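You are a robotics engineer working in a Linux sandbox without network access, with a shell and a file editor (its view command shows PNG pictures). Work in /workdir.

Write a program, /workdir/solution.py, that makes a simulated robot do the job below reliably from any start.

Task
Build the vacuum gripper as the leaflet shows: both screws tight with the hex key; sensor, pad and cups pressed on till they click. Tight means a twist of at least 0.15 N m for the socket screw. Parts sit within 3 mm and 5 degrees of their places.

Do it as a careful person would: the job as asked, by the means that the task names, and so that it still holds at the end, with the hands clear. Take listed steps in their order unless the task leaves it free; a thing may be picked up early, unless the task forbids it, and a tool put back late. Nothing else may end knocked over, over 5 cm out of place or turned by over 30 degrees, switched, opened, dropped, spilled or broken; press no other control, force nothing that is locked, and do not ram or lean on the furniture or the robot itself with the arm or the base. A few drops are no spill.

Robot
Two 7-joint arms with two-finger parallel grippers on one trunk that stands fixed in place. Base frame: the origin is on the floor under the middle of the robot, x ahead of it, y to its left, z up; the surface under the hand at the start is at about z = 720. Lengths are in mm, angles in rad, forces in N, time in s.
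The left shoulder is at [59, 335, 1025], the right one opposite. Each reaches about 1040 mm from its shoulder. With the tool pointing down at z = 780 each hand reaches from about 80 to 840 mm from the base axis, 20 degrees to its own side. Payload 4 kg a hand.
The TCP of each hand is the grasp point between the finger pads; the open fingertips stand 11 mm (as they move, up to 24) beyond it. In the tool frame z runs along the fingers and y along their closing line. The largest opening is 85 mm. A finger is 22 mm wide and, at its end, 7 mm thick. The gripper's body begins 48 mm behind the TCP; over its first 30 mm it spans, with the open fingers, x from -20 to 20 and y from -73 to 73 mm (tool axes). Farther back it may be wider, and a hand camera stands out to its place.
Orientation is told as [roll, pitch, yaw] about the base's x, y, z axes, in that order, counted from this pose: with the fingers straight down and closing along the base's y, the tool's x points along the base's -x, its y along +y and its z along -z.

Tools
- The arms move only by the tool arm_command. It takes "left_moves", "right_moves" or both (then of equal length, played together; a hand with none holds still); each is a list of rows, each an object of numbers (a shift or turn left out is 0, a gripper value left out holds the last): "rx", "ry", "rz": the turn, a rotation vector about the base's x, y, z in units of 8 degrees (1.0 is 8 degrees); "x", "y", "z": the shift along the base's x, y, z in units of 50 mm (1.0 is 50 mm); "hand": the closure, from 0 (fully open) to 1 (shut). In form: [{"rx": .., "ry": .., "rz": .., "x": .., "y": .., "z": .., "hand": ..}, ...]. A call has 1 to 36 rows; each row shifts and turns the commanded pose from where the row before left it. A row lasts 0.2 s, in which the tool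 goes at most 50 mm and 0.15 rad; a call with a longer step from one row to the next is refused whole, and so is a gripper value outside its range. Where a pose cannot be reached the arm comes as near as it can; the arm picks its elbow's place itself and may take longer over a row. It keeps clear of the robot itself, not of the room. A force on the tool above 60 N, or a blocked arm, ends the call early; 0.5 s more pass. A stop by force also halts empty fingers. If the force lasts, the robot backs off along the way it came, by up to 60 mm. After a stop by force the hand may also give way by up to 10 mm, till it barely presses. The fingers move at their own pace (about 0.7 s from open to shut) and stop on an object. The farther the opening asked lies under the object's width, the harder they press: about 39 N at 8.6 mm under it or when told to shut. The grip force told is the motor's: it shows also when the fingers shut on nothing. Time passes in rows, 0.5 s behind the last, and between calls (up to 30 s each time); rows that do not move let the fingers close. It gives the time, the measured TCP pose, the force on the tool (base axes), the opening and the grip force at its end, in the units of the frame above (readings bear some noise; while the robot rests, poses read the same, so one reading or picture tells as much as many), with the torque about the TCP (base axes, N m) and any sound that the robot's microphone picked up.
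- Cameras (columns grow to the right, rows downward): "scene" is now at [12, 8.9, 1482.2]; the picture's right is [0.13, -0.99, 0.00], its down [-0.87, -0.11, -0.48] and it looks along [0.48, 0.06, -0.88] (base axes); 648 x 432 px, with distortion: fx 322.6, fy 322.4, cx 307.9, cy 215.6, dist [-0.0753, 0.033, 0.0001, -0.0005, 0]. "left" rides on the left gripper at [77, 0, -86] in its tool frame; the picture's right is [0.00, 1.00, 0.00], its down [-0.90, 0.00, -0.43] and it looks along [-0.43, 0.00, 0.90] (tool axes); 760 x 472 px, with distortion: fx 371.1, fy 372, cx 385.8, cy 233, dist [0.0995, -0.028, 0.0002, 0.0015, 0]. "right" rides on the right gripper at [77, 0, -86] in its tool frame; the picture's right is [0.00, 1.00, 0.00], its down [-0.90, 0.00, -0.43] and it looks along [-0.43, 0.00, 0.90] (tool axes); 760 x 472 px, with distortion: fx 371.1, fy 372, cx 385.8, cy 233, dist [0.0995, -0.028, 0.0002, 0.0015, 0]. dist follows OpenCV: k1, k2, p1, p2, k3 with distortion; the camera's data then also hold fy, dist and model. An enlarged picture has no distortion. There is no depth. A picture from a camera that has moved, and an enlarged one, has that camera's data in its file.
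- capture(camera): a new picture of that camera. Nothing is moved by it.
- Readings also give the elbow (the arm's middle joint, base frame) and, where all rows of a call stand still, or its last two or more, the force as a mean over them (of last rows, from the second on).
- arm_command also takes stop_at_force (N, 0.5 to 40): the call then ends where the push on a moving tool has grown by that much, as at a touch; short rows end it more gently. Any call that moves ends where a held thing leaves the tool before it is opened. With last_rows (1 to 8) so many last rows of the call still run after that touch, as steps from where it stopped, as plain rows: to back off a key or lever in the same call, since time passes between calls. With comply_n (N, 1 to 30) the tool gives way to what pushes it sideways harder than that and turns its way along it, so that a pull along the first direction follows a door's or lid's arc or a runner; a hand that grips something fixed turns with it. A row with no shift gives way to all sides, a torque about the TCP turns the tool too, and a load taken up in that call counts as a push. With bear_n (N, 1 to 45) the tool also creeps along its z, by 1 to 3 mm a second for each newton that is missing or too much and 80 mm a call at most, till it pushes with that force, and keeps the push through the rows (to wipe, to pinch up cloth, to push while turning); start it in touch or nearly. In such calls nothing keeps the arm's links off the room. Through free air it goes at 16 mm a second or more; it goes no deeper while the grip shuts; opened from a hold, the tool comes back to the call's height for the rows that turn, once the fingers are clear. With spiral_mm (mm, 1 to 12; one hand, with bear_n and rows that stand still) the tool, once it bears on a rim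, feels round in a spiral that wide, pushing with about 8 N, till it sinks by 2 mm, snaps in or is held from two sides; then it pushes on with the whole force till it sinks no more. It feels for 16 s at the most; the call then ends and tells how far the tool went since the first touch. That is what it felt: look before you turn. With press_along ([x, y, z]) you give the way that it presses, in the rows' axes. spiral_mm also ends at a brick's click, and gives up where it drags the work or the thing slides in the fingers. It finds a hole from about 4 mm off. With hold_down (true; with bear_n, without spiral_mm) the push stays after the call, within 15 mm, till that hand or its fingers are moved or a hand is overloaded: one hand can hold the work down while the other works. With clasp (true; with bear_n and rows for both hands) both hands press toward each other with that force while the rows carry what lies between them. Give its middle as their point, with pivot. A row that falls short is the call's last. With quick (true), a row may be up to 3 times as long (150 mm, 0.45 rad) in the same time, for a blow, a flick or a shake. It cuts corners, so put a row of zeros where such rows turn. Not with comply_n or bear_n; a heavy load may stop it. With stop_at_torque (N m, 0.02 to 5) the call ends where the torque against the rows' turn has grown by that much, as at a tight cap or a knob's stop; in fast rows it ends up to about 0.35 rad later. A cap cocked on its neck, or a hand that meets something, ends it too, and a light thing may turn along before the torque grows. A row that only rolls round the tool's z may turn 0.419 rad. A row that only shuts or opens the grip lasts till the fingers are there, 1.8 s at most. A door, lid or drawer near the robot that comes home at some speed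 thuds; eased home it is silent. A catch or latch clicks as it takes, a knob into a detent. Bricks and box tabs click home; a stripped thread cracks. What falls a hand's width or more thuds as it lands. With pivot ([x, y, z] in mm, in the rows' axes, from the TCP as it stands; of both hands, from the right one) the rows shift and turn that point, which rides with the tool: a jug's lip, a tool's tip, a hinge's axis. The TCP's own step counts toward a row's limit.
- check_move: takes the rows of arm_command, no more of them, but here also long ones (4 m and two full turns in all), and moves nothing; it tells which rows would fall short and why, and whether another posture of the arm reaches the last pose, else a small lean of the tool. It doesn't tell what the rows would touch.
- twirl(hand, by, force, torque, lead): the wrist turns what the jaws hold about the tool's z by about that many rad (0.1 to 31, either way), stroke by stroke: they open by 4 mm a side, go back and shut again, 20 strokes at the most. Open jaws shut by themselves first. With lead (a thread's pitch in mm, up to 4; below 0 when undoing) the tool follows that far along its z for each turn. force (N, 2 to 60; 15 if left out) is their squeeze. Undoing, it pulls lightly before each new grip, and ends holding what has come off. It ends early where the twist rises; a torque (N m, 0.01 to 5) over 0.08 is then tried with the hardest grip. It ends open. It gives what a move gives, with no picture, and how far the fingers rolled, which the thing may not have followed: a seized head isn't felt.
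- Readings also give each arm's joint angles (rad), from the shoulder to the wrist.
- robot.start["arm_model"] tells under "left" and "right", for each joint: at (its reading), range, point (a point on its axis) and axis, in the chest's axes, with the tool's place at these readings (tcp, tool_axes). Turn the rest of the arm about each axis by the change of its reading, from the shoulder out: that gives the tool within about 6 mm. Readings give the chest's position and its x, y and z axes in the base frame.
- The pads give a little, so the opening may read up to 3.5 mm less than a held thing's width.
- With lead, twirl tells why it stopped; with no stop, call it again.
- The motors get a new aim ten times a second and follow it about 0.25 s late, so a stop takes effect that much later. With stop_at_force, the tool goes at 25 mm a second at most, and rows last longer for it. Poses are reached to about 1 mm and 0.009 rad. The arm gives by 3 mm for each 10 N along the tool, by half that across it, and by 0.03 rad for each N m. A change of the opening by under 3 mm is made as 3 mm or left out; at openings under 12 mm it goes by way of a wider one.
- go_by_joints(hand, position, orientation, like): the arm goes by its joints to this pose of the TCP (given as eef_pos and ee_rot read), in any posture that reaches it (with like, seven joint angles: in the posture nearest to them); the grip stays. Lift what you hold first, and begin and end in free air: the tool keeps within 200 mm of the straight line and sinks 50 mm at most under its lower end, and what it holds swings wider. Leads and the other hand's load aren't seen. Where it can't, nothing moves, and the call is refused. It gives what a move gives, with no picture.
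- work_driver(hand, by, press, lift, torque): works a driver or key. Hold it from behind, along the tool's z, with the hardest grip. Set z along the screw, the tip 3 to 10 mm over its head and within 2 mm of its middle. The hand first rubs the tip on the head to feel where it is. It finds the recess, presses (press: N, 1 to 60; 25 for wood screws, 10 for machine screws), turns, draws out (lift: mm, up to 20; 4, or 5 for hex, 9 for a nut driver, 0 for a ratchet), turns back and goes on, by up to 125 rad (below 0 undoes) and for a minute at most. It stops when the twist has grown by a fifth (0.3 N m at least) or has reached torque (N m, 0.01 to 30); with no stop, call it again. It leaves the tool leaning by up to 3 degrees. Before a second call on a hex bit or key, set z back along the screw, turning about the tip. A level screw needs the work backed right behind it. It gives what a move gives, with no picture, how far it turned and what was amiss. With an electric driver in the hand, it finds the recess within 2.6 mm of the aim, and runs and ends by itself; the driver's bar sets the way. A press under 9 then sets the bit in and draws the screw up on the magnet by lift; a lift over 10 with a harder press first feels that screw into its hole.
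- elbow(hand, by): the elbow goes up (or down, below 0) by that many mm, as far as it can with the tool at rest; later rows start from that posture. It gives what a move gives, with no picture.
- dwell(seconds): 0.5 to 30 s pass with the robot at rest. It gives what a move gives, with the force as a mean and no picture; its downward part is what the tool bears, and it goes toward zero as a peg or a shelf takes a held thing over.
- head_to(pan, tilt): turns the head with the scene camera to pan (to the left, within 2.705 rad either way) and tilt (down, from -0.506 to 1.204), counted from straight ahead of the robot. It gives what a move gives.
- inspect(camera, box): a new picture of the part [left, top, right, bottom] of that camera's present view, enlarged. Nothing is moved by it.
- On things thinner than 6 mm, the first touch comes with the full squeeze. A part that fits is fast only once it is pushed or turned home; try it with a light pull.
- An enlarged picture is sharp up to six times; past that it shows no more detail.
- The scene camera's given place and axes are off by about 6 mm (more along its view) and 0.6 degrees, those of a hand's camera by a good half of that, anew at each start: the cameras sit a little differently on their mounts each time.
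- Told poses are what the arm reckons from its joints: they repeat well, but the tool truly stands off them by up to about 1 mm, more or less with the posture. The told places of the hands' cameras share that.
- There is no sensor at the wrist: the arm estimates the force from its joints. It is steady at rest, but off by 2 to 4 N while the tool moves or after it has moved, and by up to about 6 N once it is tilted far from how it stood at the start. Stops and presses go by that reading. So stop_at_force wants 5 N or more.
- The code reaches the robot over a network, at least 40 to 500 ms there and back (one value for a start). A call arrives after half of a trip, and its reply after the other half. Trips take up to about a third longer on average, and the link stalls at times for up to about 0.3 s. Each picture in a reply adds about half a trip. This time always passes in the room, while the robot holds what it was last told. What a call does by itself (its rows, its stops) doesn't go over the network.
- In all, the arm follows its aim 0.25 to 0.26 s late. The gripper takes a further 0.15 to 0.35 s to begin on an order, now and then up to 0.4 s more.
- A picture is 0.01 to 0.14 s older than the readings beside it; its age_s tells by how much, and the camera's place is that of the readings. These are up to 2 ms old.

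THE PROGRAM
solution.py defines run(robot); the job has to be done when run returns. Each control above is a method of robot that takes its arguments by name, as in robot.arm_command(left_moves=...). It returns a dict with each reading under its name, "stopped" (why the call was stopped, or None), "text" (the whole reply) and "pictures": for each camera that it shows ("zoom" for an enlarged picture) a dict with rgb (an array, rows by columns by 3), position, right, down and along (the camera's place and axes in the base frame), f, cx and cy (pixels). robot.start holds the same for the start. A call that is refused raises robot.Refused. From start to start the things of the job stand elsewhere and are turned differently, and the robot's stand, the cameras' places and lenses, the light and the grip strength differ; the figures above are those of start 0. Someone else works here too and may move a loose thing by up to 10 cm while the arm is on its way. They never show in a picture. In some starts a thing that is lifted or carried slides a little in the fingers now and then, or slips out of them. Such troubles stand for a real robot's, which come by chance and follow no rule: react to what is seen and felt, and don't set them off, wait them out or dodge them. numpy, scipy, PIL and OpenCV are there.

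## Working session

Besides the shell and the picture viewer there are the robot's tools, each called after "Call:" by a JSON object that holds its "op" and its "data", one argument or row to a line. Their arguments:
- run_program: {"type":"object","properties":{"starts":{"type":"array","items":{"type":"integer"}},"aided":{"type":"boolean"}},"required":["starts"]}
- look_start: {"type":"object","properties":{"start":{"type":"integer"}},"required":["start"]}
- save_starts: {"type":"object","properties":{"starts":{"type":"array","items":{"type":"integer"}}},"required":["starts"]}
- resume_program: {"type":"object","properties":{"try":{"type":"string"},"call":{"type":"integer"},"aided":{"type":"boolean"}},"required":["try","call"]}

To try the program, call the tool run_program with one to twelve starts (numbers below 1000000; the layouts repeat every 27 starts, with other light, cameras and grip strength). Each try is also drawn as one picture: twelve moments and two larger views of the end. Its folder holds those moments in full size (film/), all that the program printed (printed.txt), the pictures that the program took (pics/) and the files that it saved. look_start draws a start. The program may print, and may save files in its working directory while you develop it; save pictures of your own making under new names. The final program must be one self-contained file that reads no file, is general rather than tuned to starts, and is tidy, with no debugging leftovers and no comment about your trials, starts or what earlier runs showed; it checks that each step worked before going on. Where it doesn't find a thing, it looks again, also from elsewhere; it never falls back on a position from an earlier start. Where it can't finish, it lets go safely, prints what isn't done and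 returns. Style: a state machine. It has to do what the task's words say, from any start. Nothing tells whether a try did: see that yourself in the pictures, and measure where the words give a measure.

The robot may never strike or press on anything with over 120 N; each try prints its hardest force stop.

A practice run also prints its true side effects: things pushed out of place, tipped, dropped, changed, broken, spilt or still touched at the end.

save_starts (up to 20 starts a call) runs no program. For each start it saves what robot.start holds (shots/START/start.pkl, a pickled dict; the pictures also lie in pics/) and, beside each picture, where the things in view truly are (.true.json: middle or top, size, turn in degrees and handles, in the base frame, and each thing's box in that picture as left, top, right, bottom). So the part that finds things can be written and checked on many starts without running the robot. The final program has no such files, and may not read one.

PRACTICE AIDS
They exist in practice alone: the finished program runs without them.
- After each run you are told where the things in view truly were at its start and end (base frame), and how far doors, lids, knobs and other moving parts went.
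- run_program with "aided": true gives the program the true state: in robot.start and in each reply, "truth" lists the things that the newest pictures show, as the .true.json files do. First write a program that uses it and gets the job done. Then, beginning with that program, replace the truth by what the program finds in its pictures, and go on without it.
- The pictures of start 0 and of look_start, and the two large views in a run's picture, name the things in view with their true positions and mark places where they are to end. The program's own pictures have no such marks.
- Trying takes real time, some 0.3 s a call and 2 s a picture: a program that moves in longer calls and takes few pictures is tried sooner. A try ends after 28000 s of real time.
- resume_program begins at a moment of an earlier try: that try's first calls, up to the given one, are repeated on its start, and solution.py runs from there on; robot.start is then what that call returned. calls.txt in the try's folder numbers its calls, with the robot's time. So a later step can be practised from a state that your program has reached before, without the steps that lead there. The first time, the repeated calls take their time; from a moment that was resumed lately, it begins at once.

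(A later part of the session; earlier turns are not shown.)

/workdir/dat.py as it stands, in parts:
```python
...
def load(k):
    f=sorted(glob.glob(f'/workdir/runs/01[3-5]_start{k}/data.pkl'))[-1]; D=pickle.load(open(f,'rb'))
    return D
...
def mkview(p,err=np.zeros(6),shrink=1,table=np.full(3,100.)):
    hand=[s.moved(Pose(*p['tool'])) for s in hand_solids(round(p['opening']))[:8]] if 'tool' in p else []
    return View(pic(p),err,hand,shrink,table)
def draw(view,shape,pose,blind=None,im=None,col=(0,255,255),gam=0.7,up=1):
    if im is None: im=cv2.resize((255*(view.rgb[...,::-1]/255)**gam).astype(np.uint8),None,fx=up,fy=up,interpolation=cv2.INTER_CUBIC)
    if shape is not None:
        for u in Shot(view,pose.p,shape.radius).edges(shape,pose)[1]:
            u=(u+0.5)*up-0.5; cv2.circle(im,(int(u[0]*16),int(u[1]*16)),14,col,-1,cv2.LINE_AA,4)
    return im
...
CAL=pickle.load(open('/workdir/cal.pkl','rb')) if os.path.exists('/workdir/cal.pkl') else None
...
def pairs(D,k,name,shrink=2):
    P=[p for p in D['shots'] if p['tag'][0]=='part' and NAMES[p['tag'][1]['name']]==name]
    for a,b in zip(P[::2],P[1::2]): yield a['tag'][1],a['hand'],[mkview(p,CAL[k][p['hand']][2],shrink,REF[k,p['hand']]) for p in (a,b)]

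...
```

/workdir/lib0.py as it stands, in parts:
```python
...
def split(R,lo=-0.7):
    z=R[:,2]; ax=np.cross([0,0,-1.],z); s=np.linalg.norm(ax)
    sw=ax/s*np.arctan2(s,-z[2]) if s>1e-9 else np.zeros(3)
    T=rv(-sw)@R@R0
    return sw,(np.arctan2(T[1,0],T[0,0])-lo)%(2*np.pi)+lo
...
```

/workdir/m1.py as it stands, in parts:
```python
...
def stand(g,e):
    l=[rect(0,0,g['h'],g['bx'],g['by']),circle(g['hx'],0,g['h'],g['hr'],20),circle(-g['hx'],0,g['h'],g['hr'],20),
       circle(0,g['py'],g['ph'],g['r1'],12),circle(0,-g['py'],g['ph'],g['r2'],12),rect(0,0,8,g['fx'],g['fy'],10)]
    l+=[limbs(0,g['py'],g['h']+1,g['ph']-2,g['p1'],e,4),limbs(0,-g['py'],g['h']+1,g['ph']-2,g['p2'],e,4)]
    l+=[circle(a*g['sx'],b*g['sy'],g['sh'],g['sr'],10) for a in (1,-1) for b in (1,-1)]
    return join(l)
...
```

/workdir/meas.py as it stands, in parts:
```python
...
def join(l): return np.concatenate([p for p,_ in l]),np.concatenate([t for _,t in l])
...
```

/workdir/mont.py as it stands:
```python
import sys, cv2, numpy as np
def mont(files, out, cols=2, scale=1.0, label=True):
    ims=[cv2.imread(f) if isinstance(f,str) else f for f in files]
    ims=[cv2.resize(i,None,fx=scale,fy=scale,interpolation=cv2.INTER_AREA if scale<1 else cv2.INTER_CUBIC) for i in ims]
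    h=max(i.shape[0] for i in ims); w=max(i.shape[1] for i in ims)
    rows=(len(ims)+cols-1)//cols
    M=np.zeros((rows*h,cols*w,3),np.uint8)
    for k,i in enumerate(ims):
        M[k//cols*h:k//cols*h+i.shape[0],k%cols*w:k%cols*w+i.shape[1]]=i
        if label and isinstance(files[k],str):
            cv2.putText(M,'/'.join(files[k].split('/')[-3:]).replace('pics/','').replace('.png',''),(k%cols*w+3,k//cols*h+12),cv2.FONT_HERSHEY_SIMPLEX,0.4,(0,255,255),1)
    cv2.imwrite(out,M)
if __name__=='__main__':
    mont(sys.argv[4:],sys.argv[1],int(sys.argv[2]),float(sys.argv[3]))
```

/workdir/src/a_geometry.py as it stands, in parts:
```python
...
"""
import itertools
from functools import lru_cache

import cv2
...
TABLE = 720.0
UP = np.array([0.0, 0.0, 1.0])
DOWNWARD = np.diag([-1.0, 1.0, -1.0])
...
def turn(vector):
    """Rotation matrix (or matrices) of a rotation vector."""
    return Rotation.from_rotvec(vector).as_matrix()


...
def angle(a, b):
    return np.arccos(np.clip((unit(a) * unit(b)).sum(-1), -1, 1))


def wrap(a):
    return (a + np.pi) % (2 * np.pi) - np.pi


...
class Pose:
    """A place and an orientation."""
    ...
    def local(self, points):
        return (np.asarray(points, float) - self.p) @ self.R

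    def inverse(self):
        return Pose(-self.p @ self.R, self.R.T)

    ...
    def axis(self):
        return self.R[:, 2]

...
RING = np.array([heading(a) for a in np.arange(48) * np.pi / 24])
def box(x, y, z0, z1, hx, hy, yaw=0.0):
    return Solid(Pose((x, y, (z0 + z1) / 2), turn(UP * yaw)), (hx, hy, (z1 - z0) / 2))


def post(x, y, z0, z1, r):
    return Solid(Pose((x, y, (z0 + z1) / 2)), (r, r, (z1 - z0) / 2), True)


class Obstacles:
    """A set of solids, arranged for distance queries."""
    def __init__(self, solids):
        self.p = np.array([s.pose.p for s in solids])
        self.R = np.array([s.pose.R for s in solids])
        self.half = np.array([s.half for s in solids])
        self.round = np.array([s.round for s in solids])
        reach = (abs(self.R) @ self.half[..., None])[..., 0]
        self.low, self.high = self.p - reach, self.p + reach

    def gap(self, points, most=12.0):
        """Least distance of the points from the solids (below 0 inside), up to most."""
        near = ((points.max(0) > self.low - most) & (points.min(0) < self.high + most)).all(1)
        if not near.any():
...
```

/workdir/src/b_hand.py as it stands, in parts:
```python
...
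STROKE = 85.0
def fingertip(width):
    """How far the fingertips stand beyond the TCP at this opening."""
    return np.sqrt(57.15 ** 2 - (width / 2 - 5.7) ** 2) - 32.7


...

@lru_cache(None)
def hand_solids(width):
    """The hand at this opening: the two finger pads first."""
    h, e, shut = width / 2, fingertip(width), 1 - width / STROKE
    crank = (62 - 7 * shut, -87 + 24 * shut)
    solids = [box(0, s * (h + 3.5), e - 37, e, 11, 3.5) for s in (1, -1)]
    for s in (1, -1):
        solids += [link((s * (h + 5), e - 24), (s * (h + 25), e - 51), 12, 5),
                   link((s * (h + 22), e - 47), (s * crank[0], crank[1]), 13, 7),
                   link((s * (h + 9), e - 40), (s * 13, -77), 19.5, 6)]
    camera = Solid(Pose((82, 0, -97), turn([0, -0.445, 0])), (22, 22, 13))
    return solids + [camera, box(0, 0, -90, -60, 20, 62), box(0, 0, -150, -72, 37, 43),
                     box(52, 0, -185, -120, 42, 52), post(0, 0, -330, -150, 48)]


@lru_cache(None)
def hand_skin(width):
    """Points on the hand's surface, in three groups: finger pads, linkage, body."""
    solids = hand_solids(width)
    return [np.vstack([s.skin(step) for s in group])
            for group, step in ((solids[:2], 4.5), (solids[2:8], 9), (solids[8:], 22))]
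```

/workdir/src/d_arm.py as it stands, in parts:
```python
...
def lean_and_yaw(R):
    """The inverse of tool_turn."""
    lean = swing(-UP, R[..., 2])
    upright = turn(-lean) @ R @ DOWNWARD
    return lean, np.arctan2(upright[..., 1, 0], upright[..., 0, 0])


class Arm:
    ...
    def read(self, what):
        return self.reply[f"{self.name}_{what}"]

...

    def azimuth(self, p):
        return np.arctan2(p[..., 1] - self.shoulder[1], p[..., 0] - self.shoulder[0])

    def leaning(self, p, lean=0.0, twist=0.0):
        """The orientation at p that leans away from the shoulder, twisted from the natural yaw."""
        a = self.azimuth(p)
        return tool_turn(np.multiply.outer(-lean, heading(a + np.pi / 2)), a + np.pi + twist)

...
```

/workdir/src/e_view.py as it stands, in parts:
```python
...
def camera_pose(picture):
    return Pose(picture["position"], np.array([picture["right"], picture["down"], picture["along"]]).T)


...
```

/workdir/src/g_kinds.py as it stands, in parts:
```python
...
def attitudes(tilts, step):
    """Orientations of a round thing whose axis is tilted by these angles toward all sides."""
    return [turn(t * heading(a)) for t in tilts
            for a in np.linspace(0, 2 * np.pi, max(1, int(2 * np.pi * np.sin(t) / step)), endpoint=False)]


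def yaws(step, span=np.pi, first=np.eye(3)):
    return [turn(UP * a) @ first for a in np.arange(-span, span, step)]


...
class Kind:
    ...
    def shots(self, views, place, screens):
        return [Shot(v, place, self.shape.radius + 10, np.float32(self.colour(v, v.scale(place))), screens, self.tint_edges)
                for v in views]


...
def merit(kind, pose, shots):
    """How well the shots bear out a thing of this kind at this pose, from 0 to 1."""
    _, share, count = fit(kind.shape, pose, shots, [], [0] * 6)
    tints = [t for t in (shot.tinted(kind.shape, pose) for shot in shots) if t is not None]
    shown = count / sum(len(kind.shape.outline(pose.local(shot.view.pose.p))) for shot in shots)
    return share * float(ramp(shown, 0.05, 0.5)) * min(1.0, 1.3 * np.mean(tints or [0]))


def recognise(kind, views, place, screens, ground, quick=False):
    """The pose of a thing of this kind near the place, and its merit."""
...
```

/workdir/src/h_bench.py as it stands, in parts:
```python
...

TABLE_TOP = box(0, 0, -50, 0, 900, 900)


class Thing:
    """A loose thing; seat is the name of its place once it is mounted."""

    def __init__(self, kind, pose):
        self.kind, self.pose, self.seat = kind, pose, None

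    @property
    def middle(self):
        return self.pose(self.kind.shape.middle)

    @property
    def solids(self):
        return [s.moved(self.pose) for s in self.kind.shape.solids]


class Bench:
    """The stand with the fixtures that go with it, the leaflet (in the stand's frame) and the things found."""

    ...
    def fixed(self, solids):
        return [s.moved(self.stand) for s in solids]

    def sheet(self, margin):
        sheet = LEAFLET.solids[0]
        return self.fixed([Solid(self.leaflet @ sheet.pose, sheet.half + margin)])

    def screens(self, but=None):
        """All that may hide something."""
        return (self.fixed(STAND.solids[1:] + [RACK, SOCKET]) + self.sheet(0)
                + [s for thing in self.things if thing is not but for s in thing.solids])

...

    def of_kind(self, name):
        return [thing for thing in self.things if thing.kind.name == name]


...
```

View /workdir/v/a.png

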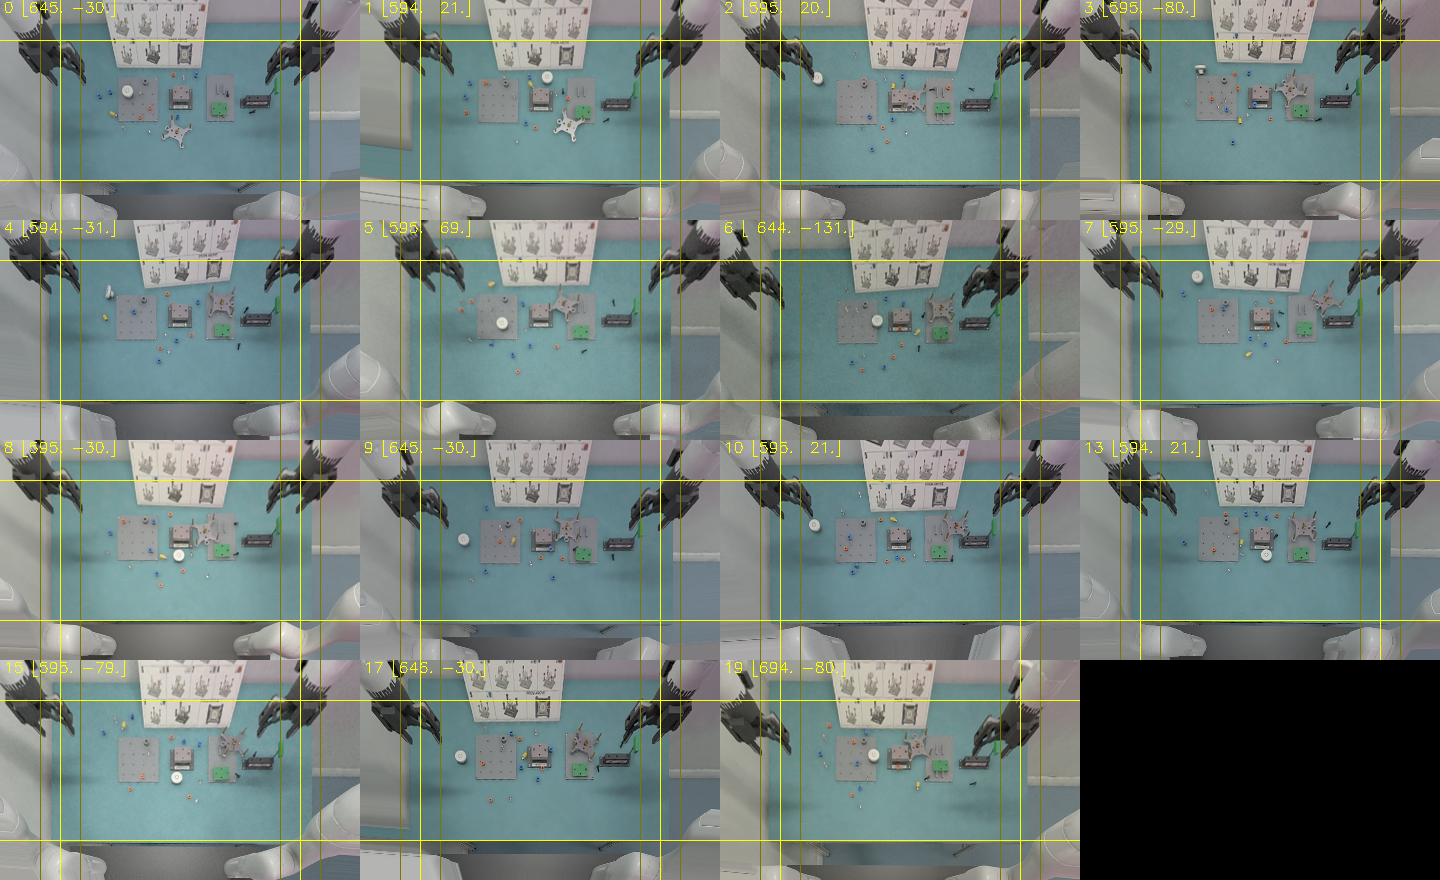

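```bash
cd /workdir
python3 - <<'EOF'
s=open('/workdir/src/a_geometry.py').read()
s=s.replace('''        self.low, self.high = self.p - reach, self.p + reach
''','''        self.low, self.high = self.p - reach, self.p + reach
        sides = np.array([(x, y, z) for x in (-1, 1) for y in (-1, 1) for z in (-1, 1)], float)
        half = self.half * np.where(self.round[:, None], [0.71, 0.71, 1], 1)
        self.corners = ((sides * half[:, None]) @ self.R.transpose(0, 2, 1) + self.p[:, None]).reshape(-1, 3)
''')
open('/workdir/src/a_geometry.py','w').write(s)
s=open('/workdir/src/b_hand.py').read()
s=s.rstrip()+'''


@lru_cache(None)
def hand_body(width):
    return Obstacles(hand_solids(width))


def clearance(obstacles, tool, width, most=12.0):
    """The hand's distance from the obstacles at this tool pose and opening, up to most."""
    width = min(int(round(width)), int(STROKE))
    gap = min(obstacles.gap(tool(points), most) for points in hand_skin(width))
    corners = tool.local(obstacles.corners)
    corners = corners[(abs(corners - [30, 0, -150]) < np.array([80, 75, 180]) + most).all(1)]
    return min(gap, hand_body(width).gap(corners, most)) if len(corners) and gap > 0 else gap


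'''
open('/workdir/src/b_hand.py','w').write(s)
s=open('/workdir/src/h_bench.py').read()
old=s[s.index("TABLE_TOP = "):s.index("class Thing")]
s=s.replace(old,'''TABLE_TOP = box(0, 0, -50, 0, 900, 900)
WALLS = [box(480, 0, 0, 900, 100, 900), box(0, 740, 0, 900, 900, 100), box(0, -760, 0, 900, 900, 100)]


''')
old=s[s.index("    def screens("):s.index("    def of_kind")]
s=s.replace(old,'''    def screens(self, *but):
        """All that may hide something."""
        return (self.fixed(STAND.solids[1:] + [RACK, SOCKET]) + self.sheet(0)
                + [s for thing in self.things if thing not in but for s in thing.solids])

    def floors(self):
        return self.fixed([TABLE_TOP, *BASES])

    def hurdles(self, *but):
        """All that stands up from the floors."""
        return self.screens(*but) + self.sheet(9) + self.fixed(FITTINGS + WALLS)

    def obstacles(self, *but):
        return Obstacles(self.floors() + self.hurdles(*but))

''')
open('/workdir/src/h_bench.py','w').write(s)
EOF
cat > src/i_plan.py <<'EOF'
# ---------------------------------------------------------------------------------------------
# Planning grips. A thing gets to its seat in one carry or, if it has to be turned over or to
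# change hands, in several, between which it rests on the table.
# ---------------------------------------------------------------------------------------------

STANDOFF = 45.0
PLAY = 9.0
CARRY_COST = 3.0


def pitched(pitches, spins=(0.0,)):
    """Tool orientations that close across a thing's z."""
    return [turn(UP * spin) @ turn([0, pitch, 0]) @ DOWNWARD for spin in spins for pitch in pitches]


class Hold:
    """A pair of faces to hold a thing by, width apart, from z0 to z1 and reach to each side of its axis.

    tools are the tool orientations for it, squeeze is how far the jaws are told to close past the width.
    """

    def __init__(self, width, z0, z1, tools, squeeze=9.0, reach=0.0, least=3.5, cost=0.0):
        self.width, self.z0, self.z1, self.tools = width, z0, z1, tools
        self.squeeze, self.reach, self.least, self.cost = squeeze, reach, least, cost

    def grips(self, shape):
        """Each way to lay the finger pads on the faces, as (tool pose in the thing's frame, cost, hold)."""
        tip, middle = fingertip(self.width), UP * (self.z0 + self.z1) / 2
        levels = np.linspace(self.z0, self.z1, 21)[:, None] * UP
        for R in self.tools:
            face = levels + np.linspace(-self.reach, self.reach, 9)[:, None, None] * np.cross(R[:, 1], UP)
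            for bite, shift in itertools.product((0.5, 2, 3.5, 5, 7, 10, 14), (0, -4, 4, -8, 8)):
                tool = Pose(middle + R @ (shift, 0, bite - tip), R)
                x, _, z = tool.local(face).transpose(2, 0, 1)
                covered = ((abs(x) < 10) & (z < tip - 0.7)).any(0).mean() * (self.z1 - self.z0)
                if covered >= self.least and hand_body(int(self.width) + 3).gap(tool.local(shape.skin)) > 0.3:
                    short = max(1 - covered / min(self.z1 - self.z0, 12), 0)
                    yield tool, self.cost + 5 * short ** 2 + (shift / 12) ** 2 + (max(5 - bite, 0) / 6) ** 2, self


ALL_ROUND = pitched(np.radians(np.arange(-171, 181, 9)))
NEAR_UPRIGHT = np.radians([-24, -16, -8, 0, 8, 16, 24])

HOLDS = {
    "gasket": [Hold(76, 0, 4, pitched(NEAR_UPRIGHT, (0, np.pi)), 3.5, 31, 1.5),
               Hold(62, 0, 4, pitched(NEAR_UPRIGHT, (np.pi / 2, -np.pi / 2)), 3.5, 38, 1.5)],
    "plate": [Hold(18, 8, 18, pitched(NEAR_UPRIGHT, np.arange(24) * np.pi / 12))],
    "key": [Hold(16, 86, 106, pitched([0.0], (0, np.pi)), 16, 35),
            Hold(70, 86, 106, pitched(np.radians(np.arange(-63, 64, 9)), (np.pi / 2, -np.pi / 2)), 9, 6, cost=4)],
    "screw": [Hold(13, 22, 30, ALL_ROUND)],
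    "sensor": [Hold(16, 12, 34, ALL_ROUND, least=5)],
    "pad": [Hold(52, 18, 27, ALL_ROUND), Hold(22, 0, 11, ALL_ROUND)],
    "spring": [Hold(14, 0, 16, ALL_ROUND, least=6)],
    "collar": [Hold(18, 0, 10, ALL_ROUND)],
    "cup": [Hold(20, 10, 18.7, ALL_ROUND, 4)]}

RESTING_TILTS = {"screw": (1.42, 1.75), "sensor": (1.57,), "pad": (0, 0.87, 1.35), "spring": (0, 1.57),
                 "collar": (0, 1.57), "cup": (0, 1.4, 1.75), "plate": (0,), "gasket": (0,), "key": ()}


class Grips:
    """Grips as arrays: tool poses in the thing's frame (p, R), their costs and their holds."""

    def __init__(self, grips):
        tools, costs, self.holds = zip(*grips)
        self.p, self.R = np.array([t.p for t in tools]), np.array([t.R for t in tools])
        self.cost = np.array(costs)
        self.attitudes, first, self.attitude = np.unique(self.R, return_index=True, return_inverse=True, axis=0)
        self.attitude, self.attitude_p = self.attitude.ravel(), self.p[first]
        self.hull = np.array([Pose(p, R)(hand_hull(int(hold.width))) for p, R, hold in zip(self.p, self.R, self.holds)])


@lru_cache(None)
def hand_hull(width):
    """The corners of the hand that come lowest, however it leans."""
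    solids = hand_solids(width)
    return np.vstack([solids[i].corners() for i in (0, 1, 4, 7, 8, 10)])


@lru_cache(None)
def grips_of(name):
    return Grips([grip for hold in HOLDS[name] for grip in hold.grips(KINDS[name].shape)])


def steps(way, step):
    """Points along a way that is given as shifts from its start, with the length gone at each."""
    corners = np.array([np.zeros(3), *way])
    lengths = np.r_[0, np.cumsum(np.linalg.norm(np.diff(corners, axis=0), axis=1))]
    gone = np.arange(step, lengths[-1] + step, step)
    return zip(np.stack([np.interp(gone, lengths, c) for c in corners.T], 1), gone)


def ways_out(shape, pose, obstacles):
    """Ways to lift a thing clear, as lists of shifts: straight up if that is free, else sideways first."""
    points = pose(shape.skin)
    start = min(obstacles.gap(points), 0.5)

    def free(way):
        return all(obstacles.gap(points + shift, 3) > min(start - 0.8 + 0.12 * gone, 1.8) for shift, gone in steps(way, 2.5))

    if free([UP * STANDOFF]):
        return [[UP * STANDOFF]]
    for far in (5, 12, 22, 36):
        ways = [[UP * lift, UP * lift + far * side, UP * STANDOFF + far * side] for lift in (4, 8, 1.5) for side in RING[::3]]
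        ways = [way for way in ways if free(way)]
        if ways:
            return ways[:6]
    return []


class Stop:
    """A pose at which one arm may take a thing up or let it go, with the cost of each grip there.

    The costs begin as lower bounds; resolve makes that of one grip true by testing for collisions.
    """

    def __init__(self, arm, kind, grips, pose, ways, room, extra=0.0, spins=None):
        self.arm, self.grips, self.ways, self.room = arm, grips, ways, room
        level = pose.R
        if kind.round and spins is None:
            level = turn(UP * np.arctan2(pose.axis[1], pose.axis[0])) @ turn([0, pose.tilt, 0])
        spins = spins or (np.arange(24) * np.pi / 12 if kind.round else [0.0])
        self.poses = [Pose(pose.p, level @ turn(UP * spin)) for spin in spins]
        frames = np.array([pose.R for pose in self.poses])
        R = frames[None] @ grips.attitudes[:, None]
        p = pose.p + np.einsum("sij,gj->gsi", frames, grips.attitude_p)
        strain = (arm.strain(p, R) + arm.strain(p + 40 * UP, R)) / 2 + angle(R[..., 2], -UP) ** 2
        lowest = pose.p[2] + (grips.hull @ frames[:, 2].T).min(1)
        self.costs = np.where(lowest > TABLE + room.floor_gap, strain[grips.attitude] + extra, np.inf)
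        self.least = self.costs.min(1)
        self.way_of = {}

    def tool(self, grip, spin):
        return self.poses[spin] @ Pose(self.grips.p[grip], self.grips.R[grip])

    def resolve(self, grip):
        """Tells whether the grip's cost was true already."""
        before = self.least[grip]
        while True:
            spin = self.costs[grip].argmin()
            if (grip, spin) in self.way_of or np.isinf(self.costs[grip, spin]):
                self.least[grip] = self.costs[grip, spin]
                return self.least[grip] == before
            cost, self.way_of[grip, spin] = self.room.cost(self.tool(grip, spin), self.grips.holds[grip].width, self.ways)
            self.costs[grip, spin] += cost

    def visit(self, grip):
        spin = self.costs[grip].argmin()
        return Visit(self.arm, self.poses[spin], self.tool(grip, spin), self.grips.holds[grip], self.way_of[grip, spin])


Visit = namedtuple("Visit", "arm pose tool hold way")


class Room:
    """The room that one arm has for handling one thing; daring lets it go closer to what is in the way."""

    def __init__(self, bench, arm, *but, daring=0.0):
        self.floors = Obstacles(bench.floors())
        self.hurdles = Obstacles(bench.hurdles(*but) + [arm.parked_other()])
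        self.floor_gap, self.least_gap = 1.2 - daring / 4, 1.0 - daring

    def cost(self, tool, width, ways):
        """The cost of the hand's coming and going at this tool pose, and the way for it with the thing."""
        gap = clearance(self.hurdles, tool, width + PLAY, 7)
        if gap < self.least_gap or min(clearance(self.floors, tool, w, 3) for w in (width, width + PLAY)) < self.floor_gap:
            return np.inf, None
        for back in (10, 25, STANDOFF):
            gap = min(gap, clearance(self.hurdles, tool + -back * tool.axis, width + PLAY, 7))
        for way in ways if gap >= self.least_gap else []:
            if all(clearance(self.hurdles, tool + shift, width, 3) >= self.least_gap for shift, _ in steps(way, 15)):
                return ((7 - gap) / 3.5) ** 2, way
        return np.inf, None


def cheapest(starts, rests, ends):
    """The cheapest chain of at most three carries from a start to an end.

    starts and ends are lists of stops; each rest is a list with one stop for each arm.
    Gives the chain's cost and its first carry, as the visits to take the thing and to leave it.
    """
    stops = [stop for rest in rests for stop in rest]
    grips = starts[0].grips
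    while True:
        leaving, chains = starts, [[(0.0, [])] * len(starts)]
        best = (np.inf, None)
        for depth in range(3 if rests else 1):
            arrivals = carries(leaving, chains[-1], ends + stops, grips)
            best = min([best, *arrivals[:len(ends)]], key=lambda a: a[0])
            either = iter(arrivals[len(ends):])
            at_rests = [min([next(either) for _ in rest], key=lambda a: a[0]) for rest in rests]
            leaving = stops
            chains.append([chain for chain, rest in zip(at_rests, rests) for _ in rest])
        cost, chain = best
        if np.isinf(cost):
            return cost, None, None
        if all([stop.resolve(grip) for *pair, grip in chain for stop in pair]):
            first, second, grip = chain[0]
            return cost, first.visit(grip), second.visit(grip)


def carries(sources, chains, targets, grips):
    """For each target, the cheapest of the chains to the sources with one more carry added, as (cost, chain)."""
    found = {}
    for arm in {stop.arm for stop in targets}:
        own = [i for i, stop in enumerate(sources) if stop.arm is arm]
        if own:
            costs = np.array([sources[i].least + chains[i][0] for i in own])
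            found[arm] = costs.min(0) + grips.cost + CARRY_COST, np.array(own)[costs.argmin(0)]
    arrivals = []
    for target in targets:
        costs, source = found.get(target.arm, (np.inf, None))
        costs = costs + target.least
        grip = costs.argmin()
        if np.isinf(costs[grip]):
            arrivals.append((np.inf, None))
        else:
            arrivals.append((costs[grip], chains[source[grip]][1] + [(sources[source[grip]], target, grip)]))
    return arrivals


def resting_poses(bench, thing):
    """Poses in which the thing may be laid on free spots of the table."""
    shape, hurdles = thing.kind.shape, Obstacles(bench.hurdles(thing) + bench.fixed(BASES))
    poses = []
    for side in (-1, 1):
        places = bench.stand([(x, side * y, 6) for x in range(-290, -150, 20) for y in range(20, 330, 20)])
        free = [hurdles.gap(place[None], shape.radius + 85) - 0.1 * np.linalg.norm(place[:2] - (410, 90 * side)) for place in places]
        place = places[np.argmax(free)]
        for tilt in RESTING_TILTS[thing.kind.name]:
            for R in yaws(np.pi / 6, first=turn([0, tilt, 0])) if tilt or not thing.kind.round else UPRIGHT:
                pose = Pose(place - R @ shape.middle, R)
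                poses.append(pose + UP * (TABLE + 1.0 - pose(shape.skin)[:, 2].min()))
    return poses


def plan(bench, arms, thing, goals, ignored=(), daring=0.0):
    """The cost of bringing the thing to one of the goals, and the first carry for it.

    goals are pairs of a pose and an extra cost; with none, the thing is only to be laid aside.
    """
    kind, grips = thing.kind, grips_of(thing.kind.name)
    rooms = {arm: Room(bench, arm, thing, *ignored, daring=daring) for arm in arms}
    ways = ways_out(kind.shape, thing.pose, bench.obstacles(thing, *ignored)) or [[UP * STANDOFF]] * (daring > 0)

    def stops(pose, ways, extra=0.0):
        return [Stop(arm, kind, grips, pose, ways, rooms[arm], extra) for arm in arms]

    starts = stops(thing.pose, ways)
    ends = [stop for pose, extra in goals for stop in stops(pose, [[UP * STANDOFF]], extra)]
    direct = cheapest(starts, [], ends) if ends else (np.inf,)
    if direct[0] < 2 * CARRY_COST + 1.5:
        return direct
    rests = [stops(pose, [[UP * STANDOFF]], 0.3 * pose.tilt * (not goals)) for pose in resting_poses(bench, thing)]
    return cheapest(starts, rests, ends) if ends else cheapest(starts, [], sum(rests, []))


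EOF
python3 - <<'EOF'
s=open('/workdir/src/a_geometry.py').read()
s=s.replace("import itertools\n","import itertools\nfrom collections import namedtuple\n")
open('/workdir/src/a_geometry.py','w').write(s)
s=open('/workdir/src/d_arm.py').read()
s=s.replace('''    def azimuth(self, p):''','''    @property
    def parking(self):
        p = np.array([470.0, 340.0 * self.side, 1010.0])
        return Pose(p, self.leaning(p))

    def parked_other(self):
        """The room that the other hand takes up while it is parked."""
        x, y, z = self.parking.p
        return post(x + 20, -y, z - 30, z + 400, 110)

    def azimuth(self, p):''')
open('/workdir/src/d_arm.py','w').write(s)
EOF
cat > mkb.py <<'EOF'
from dat import *
from multiprocessing import Pool
LF=pickle.load(open('leaf.pkl','rb'))
def one(k):
    D=load(k); tall,allf=fixed(k,'left'); out=[]
    for m in 'plate,gasket,pad,sensor,screw,collar,cup,spring'.split(','):
        for T,h,W in pairs(D,k,m,1 if m in('plate','gasket') else 2):
            P=recognise(KINDS[m],W,np.array(T['centre']),tall,Obstacles(allf))[0]
            P=P+UP*(T['centre'][2]-P(KINDS[m].shape.middle)[2])*0.5
            out.append((m,P.p,P.R))
    return k,out
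pickle.dump(dict(Pool(2).map(one,K)),open('things.pkl','wb'))
EOF
python3 mkb.py; python3 - <<'EOF'
from dat import *
for n in HOLDS:
    t=time.time(); g=grips_of(n); print(n,len(g.cost),len(g.attitudes),round(time.time()-t,1))
EOF
```

```text
gasket 980 28 0.2
plate 1824 168 15.8
key 1120 32 0.2
screw 1318 40 0.3
sensor 1354 40 0.4
pad 1598 40 5.0
spring 1334 40 0.2
collar 1366 40 0.2
cup 1350 40 0.6
```

```bash
cd /workdir; cat > src/j_seats.py <<'EOF'
# ---------------------------------------------------------------------------------------------
# The seats, in the order of the leaflet
# ---------------------------------------------------------------------------------------------

PLATE_LEVEL = 49.2


class Seat:
    """Where a thing belongs, in the frame of the mounted plate.

    entry is how far above its seat the thing first meets its pin or hole; drops are the heights
    at which it may be let go, the best first; click tells that it has to be pressed home.
    """

    def __init__(self, kind, place, entry, drops, click=False):
        self.kind, self.place, self.entry, self.drops, self.click = KINDS[kind], place, entry, drops, click
        self.name = f"{kind} at ({place[0]:.0f}, {place[1]:.0f})" if any(place[:2]) else kind

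    def goals(self, plate):
        """The poses in which the thing may be let go, with their extra costs."""
        shape = self.kind.shape
        ways_up = [Pose()] + [Pose(2 * shape.middle, turn([np.pi, 0, 0]))] * (self.kind.name in ("spring", "collar"))
        return [((plate @ Pose(self.place) + UP * drop) @ way_up, 0.4 * i) for i, drop in enumerate(self.drops) for way_up in ways_up]


GASKET_SEAT = Seat("gasket", (0, 0, 45 - PLATE_LEVEL), 12, (4.5, 6.5))
PLATE_SEAT = Seat("plate", (0, 0, 0), 7.8, (0.5,))
SCREW_SEATS = [Seat("screw", (x, y, -7.2), 15.2, (1.5, 5, 8)) for x, y in SCREW_HOLES]
LATER_SEATS = ([Seat("sensor", (*SENSOR_HOLE, -4), 12, (1.5, 5), True), Seat("pad", (0, 0, 20), 8, (1,), True)]
               + [Seat("spring", (x, y, 7.6), 33.4, (4, 10, 16)) for x, y in STEMS]
               + [Seat("collar", (x, y, 23.8), 17.2, (2, 7)) for x, y in STEMS]
               + [Seat("cup", (x, y, 34.3), 6.7, (1,), True) for x, y in STEMS])
SEATS = [GASKET_SEAT, PLATE_SEAT, *SCREW_SEATS, *LATER_SEATS]


EOF
cat > t17.py <<'EOF'
from dat import *
import sys
from multiprocessing import Pool
LF=pickle.load(open('leaf.pkl','rb')); TH=pickle.load(open('things.pkl','rb'))
class Rb: start=None
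arms=[Arm(Rb,'left'),Arm(Rb,'right')]
def desc(v):
    l,y=lean_and_yaw(v.tool.R); return f"{v.arm.name[0]} lean{np.degrees(np.linalg.norm(l)):.0f} tw{wrap(y-v.arm.azimuth(v.tool.p)-np.pi):.1f}"
def one(k):
    B=Bench(Pose(CAL[k]['left'][0]),Pose(*LF[k])); B.things=[Thing(KINDS[n],Pose(p,R)) for n,p,R in TH[k]]+[Thing(KINDS['key'],B.stand@KEY_HOME)]
    plate=B.stand+UP*PLATE_LEVEL; out=[]; N=0; T0=time.time()
    for seat in SEATS:
        L=[t for t in B.things if t.kind is seat.kind and not t.seat]
        if not L: continue
        t=L[0]; log=[]; t0=time.time()
        for i in range(4):
            c,a,b=plan(B,arms,t,seat.goals(plate))
            if a is None: log.append('NO PLAN ways=%d'%len(ways_out(t.kind.shape,t.pose,B.obstacles(t)))); break
            N+=1; log.append(f"[{c:.1f} tilt{np.degrees(t.pose.tilt):.0f} {desc(a)} w{len(a.way)} -> {desc(b)}]"); p0=B.stand.local(t.middle); t.pose=b.pose
            if i==0: c0=c; q=p0
            if t.pose.p[2]>TABLE+40: break
        if len(sys.argv)>1 or 'NO' in log[-1] or c0>(8 if seat.kind.name not in('screw','sensor') else 15) or time.time()-t0>8: out.append(f"{k} {seat.name} from {np.round(B.stand.local(t.middle) if 'NO' in log[0] else q)} {' '.join(log)} t{time.time()-t0:.1f}")
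        t.pose=plate@Pose(seat.place); t.seat=seat.name
    return '\n'.join(out+[f'{k}: {N} carries {time.time()-T0:.0f}s'])
for r in Pool(2).imap(one,[int(x) for x in sys.argv[1:]] or K): print(r,flush=True)
EOF
timeout 550 python3 t17.py 0 2
```

```text
multiprocessing.pool.RemoteTraceback: 
"""
Traceback (most recent call last):
  File "/workdir/t17.py", line 17, in one
    c,a,b=plan(B,arms,t,seat.goals(plate))
          ~~~~^^^^^^^^^^^^^^^^^^^^^^^^^^^^
  File "/workdir/src/i_plan.py", line 249, in plan
    starts = stops(thing.pose, ways)
  File "/workdir/src/i_plan.py", line 247, in stops
    return [Stop(arm, kind, grips, pose, ways, rooms[arm], extra) for arm in arms]
            ~~~~^^^^^^^^^^^^^^^^^^^^^^^^^^^^^^^^^^^^^^^^^^^^^^^^^
  File "/workdir/src/i_plan.py", line 127, in __init__
    strain = (arm.strain(p, R) + arm.strain(p + 40 * UP, R)) / 2 + angle(R[..., 2], -UP) ** 2
              ~~~~~~~~~~^^^^^^
  File "/workdir/src/d_arm.py", line 83, in strain
    twist = abs(wrap(lean_and_yaw(R)[1] - self.azimuth(p) - np.pi))
                     ~~~~~~~~~~~~^^^
  File "/workdir/src/d_arm.py", line 24, in lean_and_yaw
    upright = turn(-lean) @ R @ DOWNWARD
              ~~~~^^^^^^^
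  File "/workdir/src/a_geometry.py", line 29, in turn
    return Rotation.from_rotvec(vector).as_matrix()
           ~~~~~~~~~~~~~~~~~~~~^^^^^^^^
  File "scipy/spatial/transform/_rotation.pyx", line 1280, in scipy.spatial.transform._rotation.Rotation.from_rotvec
ValueError: Expected `rot_vec` to have shape (3,) or (N, 3), got (28, 1, 3)
"""

The above exception was the direct cause of the following exception:

Traceback (most recent call last):
  File "/workdir/t17.py", line 25, in <module>
    for r in Pool(2).imap(one,[int(x) for x in sys.argv[1:]] or K): print(r,flush=True)
             ~~~~~~~~~~~~^^^^^^^^^^^^^^^^^^^^^^^^^^^^^^^^^^^^^^^^^
ValueError: Expected `rot_vec` to have shape (3,) or (N, 3), got (28, 1, 3)
```

```bash
cd /workdir; python3 - <<'EOF'
s=open('/workdir/src/a_geometry.py').read()
s=s.replace("    return Rotation.from_rotvec(vector).as_matrix()\n","    vector = np.asarray(vector, float)\n    return Rotation.from_rotvec(vector.reshape(-1, 3)).as_matrix().reshape(*vector.shape, 3)\n")
open('/workdir/src/a_geometry.py','w').write(s)
EOF
timeout 550 python3 t17.py 0 2
```

```text
0 gasket from [ -57. -191.   16.] [3.1 tilt0 r lean0 tw-0.2 w1 -> r lean0 tw-0.5] t0.2
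0 plate from [-169.   20.   21.] [4.0 tilt0 r lean0 tw1.0 w1 -> r lean0 tw-1.5] t11.6
0 screw at (21, 0) from [ -66. -358.    5.] [11.4 tilt81 r lean9 tw-1.2 w1 -> r lean9 tw-0.9] [6.8 tilt81 l lean45 tw0.6 w1 -> l lean36 tw0.6] t3.6
0 screw at (-21, 0) from [  23. -235.   12.] [10.2 tilt83 l lean65 tw0.7 w1 -> l lean18 tw-1.8] t2.7
0 sensor at (0, -53) from [-77. 335.   8.] [8.3 tilt92 l lean38 tw1.1 w1 -> l lean54 tw-1.0] t0.8
0 pad from [ 21. 260.  19.] [3.1 tilt0 l lean9 tw0.1 w1 -> l lean9 tw0.0] t2.8
0 spring at (50, 50) from [-147.  287.    8.] [3.6 tilt0 l lean9 tw-1.3 w1 -> l lean9 tw-0.3] t0.3
0 spring at (50, -50) from [-165.  157.    8.] [3.1 tilt0 r lean0 tw-0.2 w1 -> r lean0 tw-0.1] t0.1
0 spring at (-50, 50) from [ 20. 199.  14.] [3.1 tilt2 l lean2 tw-0.7 w1 -> l lean0 tw0.0] t0.4
0 spring at (-50, -50) from [106. -15.   8.] [3.2 tilt0 r lean9 tw0.1 w1 -> r lean9 tw0.1] t0.1
0 collar at (50, 50) from [-95. 203.  11.] [4.3 tilt1 l lean9 tw0.2 w1 -> l lean9 tw-0.1] t0.7
0 collar at (50, -50) from [-49. 154.  11.] [4.2 tilt3 r lean6 tw0.6 w1 -> r lean9 tw-0.1] t0.6
0 collar at (-50, 50) from [122.  37.   5.] [4.7 tilt0 l lean18 tw0.2 w1 -> l lean18 tw0.0] t0.1
0 collar at (-50, -50) from [57. -9.  9.] NO PLAN ways=1 t2.0
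0 cup at (50, 50) from [ 34. 354.   9.] [3.1 tilt0 l lean9 tw0.1 w1 -> l lean9 tw-0.1] t0.4
0 cup at (50, -50) from [117. -77.   9.] [3.1 tilt0 r lean9 tw0.0 w1 -> r lean9 tw-0.1] t0.0
0: 16 carries 26s
2 gasket from [ -36. -211.   14.] [3.2 tilt11 r lean11 tw-0.3 w1 -> r lean0 tw-0.6] t0.2
2 plate from [ 12. -71.  28.] [3.6 tilt7 r lean7 tw-0.5 w3 -> r lean0 tw1.0] t14.2
2 screw at (21, 0) from [  64. -357.    6.] [11.0 tilt82 r lean1 tw1.1 w1 -> r lean0 tw1.0] [7.5 tilt81 l lean45 tw-0.5 w1 -> l lean36 tw0.5] t6.3
2 screw at (-21, 0) from [  57. -160.   10.] [10.6 tilt81 r lean45 tw-1.7 w1 -> r lean36 tw-0.9] t3.5
2 sensor at (0, -53) from [78. 32.  8.] [11.8 tilt88 l lean2 tw0.3 w1 -> l lean0 tw-1.1] [7.1 tilt90 r lean45 tw0.4 w1 -> r lean45 tw1.3] t2.4
2 pad from [104. 402.  13.] [3.0 tilt0 l lean0 tw-0.0 w1 -> l lean0 tw0.0] t2.6
2 spring at (50, 50) from [-131.  188.    8.] [3.1 tilt0 l lean0 tw0.1 w1 -> l lean0 tw-0.1] t0.2
2 spring at (50, -50) from [118.  73.   8.] [3.1 tilt0 l lean9 tw-0.2 w1 -> l lean9 tw-0.2] t0.1
2 spring at (-50, 50) from [234. 227.  10.] [3.4 tilt18 l lean18 tw0.8 w1 -> l lean0 tw-0.0] t0.1
2 spring at (-50, -50) from [-152.  -32.    9.] [3.0 tilt5 l lean5 tw-0.0 w1 -> l lean0 tw0.1] t0.1
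2 collar at (50, 50) from [-129.   85.    5.] [3.3 tilt0 l lean0 tw0.1 w1 -> l lean0 tw-0.1] t0.2
2 collar at (50, -50) from [-196.   65.    5.] [3.3 tilt0 r lean0 tw0.1 w1 -> r lean0 tw0.0] t0.1
2 collar at (-50, 50) from [103. 177.  11.] [3.8 tilt5 l lean5 tw-0.0 w1 -> l lean0 tw-0.0] t0.5
2 collar at (-50, -50) from [  65. -242.   11.] [3.6 tilt0 r lean0 tw0.9 w1 -> r lean0 tw-0.0] t0.6
2 cup at (50, 50) from [-90.  38.   9.] [3.0 tilt0 l lean0 tw0.5 w1 -> l lean0 tw-0.1] t0.4
2 cup at (50, -50) from [-82. 150.  15.] [3.3 tilt0 l lean9 tw-0.9 w1 -> l lean9 tw0.0] t0.5
2: 18 carries 32s
```

```bash
cd /workdir; ls runs/010_start0 runs/011_start0 | head -30; grep -n -B6 -A10 work_driver m*.py | head -70; grep -h -i -E "turned|stopped|amiss|driver" runs/010_start0/printed.txt runs/011_start0/printed.txt | head -20
```

```text
runs/010_start0:
calls.txt
film
film.png
pics
printed.txt
shots.pkl
solution.py

runs/011_start0:
calls.txt
film
film.png
pics
printed.txt
shots.pkl
solution.py
go right [ 520 -250  815] err [-0.6  0.1 10.8] F [0.1, -0.1, -0.1] stopped in row 10 (right hand): the force on the tool changed by as much as was  [0.059, 0.648, -0.168, 1.74, 0.143, 0.766, -0.293]
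   >> 122.4 [519.4, -249.9, 825.8] [-0.002, -0.002, -3.14] F [0.1, -0.1, -0.1] T [0.07, 0.18, 0.01] op 16.0 38.4 | stopped in row 10 (right hand): the force on the tool changed by as much as was asked; the commanded pose now lies on the row's line, as far along as the tool got | ["stopped in row 10 (right hand): the force on the tool changed by as much as was asked; the commanded pose now lies on the row's line, as far along as the tool got"]
   >> 187.2 [623.1, -31.3, 895.8] [0.004, -0.003, 1.19] F [0.7, -0.8, -1.7] T [0.17, 0.15, -0.05] op 16.0 38.4 | None | ['turned: 11.24']
   >> 236.1 [623.0, -30.4, 897.1] [0.005, -0.004, 0.99] F [1.3, -1.7, -1.0] T [0.37, 0.21, 0.09] op 16.0 38.7 | None | ['turned: 10.21']
   >> 290.0 [622.3, -30.0, 895.1] [-0.002, 0.004, 1.428] F [-1.5, -1.7, -2.1] T [0.21, -0.13, -0.17] op 16.0 38.8 | None | ['turned: 12.514']
   >> 317.9 [623.8, -30.8, 896.9] F [0.0, -3.0, -0.8] op 16.0 | ['turned: 3.351', 'stopped: the twist has grown']
['stopped', 'text', 'time_s', 'left_eef_pos', 'left_ee_rot', 'left_wrist_force']
   >> 329.8 [625.5, -450.4, 840.8] F [-1.7, -0.8, -1.8] op 16.0 | ["stopped in row 10 (right hand): the force on the tool changed by as much as was asked; the commanded pose now lies on the row's li"]
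   >> 385.8 [627.5, -92.8, 807.1] F [1.1, -1.9, 0.5] op 16.0 | ["stopped in row 6 (right hand): the force on the tool changed by as much as was asked; the commanded pose now lies on the row's lin"]
   >> 422.5 [645.5, -30.7, 828.3] F [0.8, 0.6, 1.3] op 51.5 | ["stopped in row 5 (left hand): the force on the tool changed by as much as was asked; the commanded pose now lies on the row's line"]
go left [595.2  19.4 886.4] err [ 0.5 45.3 -7.6] F [0.9, 0.6, 1.0] stopped in row 7 (left hand): the held thing left the tool; the commanded pose i [0.567, 0.824, 0.223, 1.157, -0.171, 1.178, -0.401]
   >> 473.0 [595.4, 19.3, 834.2] F [0.9, 0.9, 2.2] op 0.0 | ["stopped in row 5 (left hand): the force on the tool changed by as much as was asked; the commanded pose now lies on the row's line"]
   >> 492.1 [595.2, 18.9, 841.7] F [0.8, -0.6, 0.2] op 19.5 | ["stopped in row 4 (left hand): the force on the tool changed by as much as was asked; the commanded pose now lies on the row's line"]
```

```bash
cd /workdir; cat > t18.py <<'EOF'
from dat import *
ims=[]
for k in K:
    D=load(k); tall,allf=fixed(k,'right'); S=Pose(CAL[k]['right'][0])
    P=[p for p in D['shots'] if p['tag'][0]=='key']; V=[mkview(p,CAL[k]['right'][2],1,REF[k,'right']) for p in P]
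    if k==0: print([np.round((Pose(*p['tool']).inverse()@camera_pose(p)).R,3).tolist() for p in P])
    kind=KINDS['key']; home=S@KEY_HOME; sh=kind.shots(V,home(UP*96),tall)
    Q,share,n=fit(KEY,home,sh,[6,4,3]+SPANS,[2,2,2,.05,.05,.3])
    print(k,np.round(home.local(Q.p),1),np.round(home.local(Q(UP*96)),1),np.round(np.degrees([Q.tilt,Q.yaw]),1),round(share,2),round(merit(kind,Q,sh),2))
    if k<3: ims+=[draw(v,KEY,Q) for v in V]
mont(ims,'v/a.png',3,.7)
EOF
python3 t18.py
```

```text
[[[-0.001, -0.903, -0.43], [1.0, -0.002, 0.002], [-0.003, -0.43, 0.903]], [[0.001, -0.903, -0.429], [1.0, 0.001, -0.0], [0.001, -0.429, 0.903]]]
0 [ 0.1 -0.2 -0. ] [ 0.  -0.1 96. ] [0.1 0. ] 1.0 1.0
1 [1.1 0.4 0. ] [ 0.8  0.3 96. ] [ 0.2 -0. ] 0.82 0.82
2 [-0.2 -1.3  0. ] [-0.6 -0.2 96. ] [0.7 0.1] 0.92 0.92
3 [ 0.2 -0.3 -0. ] [ 0.5 -0.1 96. ] [ 0.2 -0. ] 0.79 0.79
4 [ 0.7 -0.3  0. ] [ 1.1  0.1 96. ] [ 0.4 -0. ] 0.94 0.94
5 [-0.6 -0.3  0. ] [-0.3  0.1 96. ] [0.3 0. ] 0.92 0.92
6 [ 0.  -0.1 -0. ] [ 0.  -0.1 96. ] [0. 0.] 1.0 1.0
7 [ 0.6 -0.   0. ] [ 0.1 -0.2 96. ] [0.3 0. ] 0.57 0.57
8 [1.  0.1 0. ] [ 0.6  0.1 96. ] [0.2 0. ] 0.94 0.94
9 [ 0.  -0.3  0. ] [-0.  -0.3 96. ] [0. 0.] 0.73 0.73
10 [ 0.6 -0.2  0. ] [ 0.5 -0.2 96. ] [ 0.1 -0. ] 0.87 0.87
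13 [ 0.4 -0.4  0. ] [ 0.1 -0.4 96. ] [ 0.2 -0. ] 0.75 0.75
15 [-0.5 -0.6  0. ] [-0.1 -0.4 96. ] [ 0.3 -0. ] 0.71 0.71
17 [ 0.4 -0.2  0. ] [-0.1 -0.4 96. ] [0.3 0. ] 0.72 0.72
19 [0.2 0.1 0. ] [ 1.2  0.6 96. ] [ 0.7 -0. ] 0.76 0.76
```

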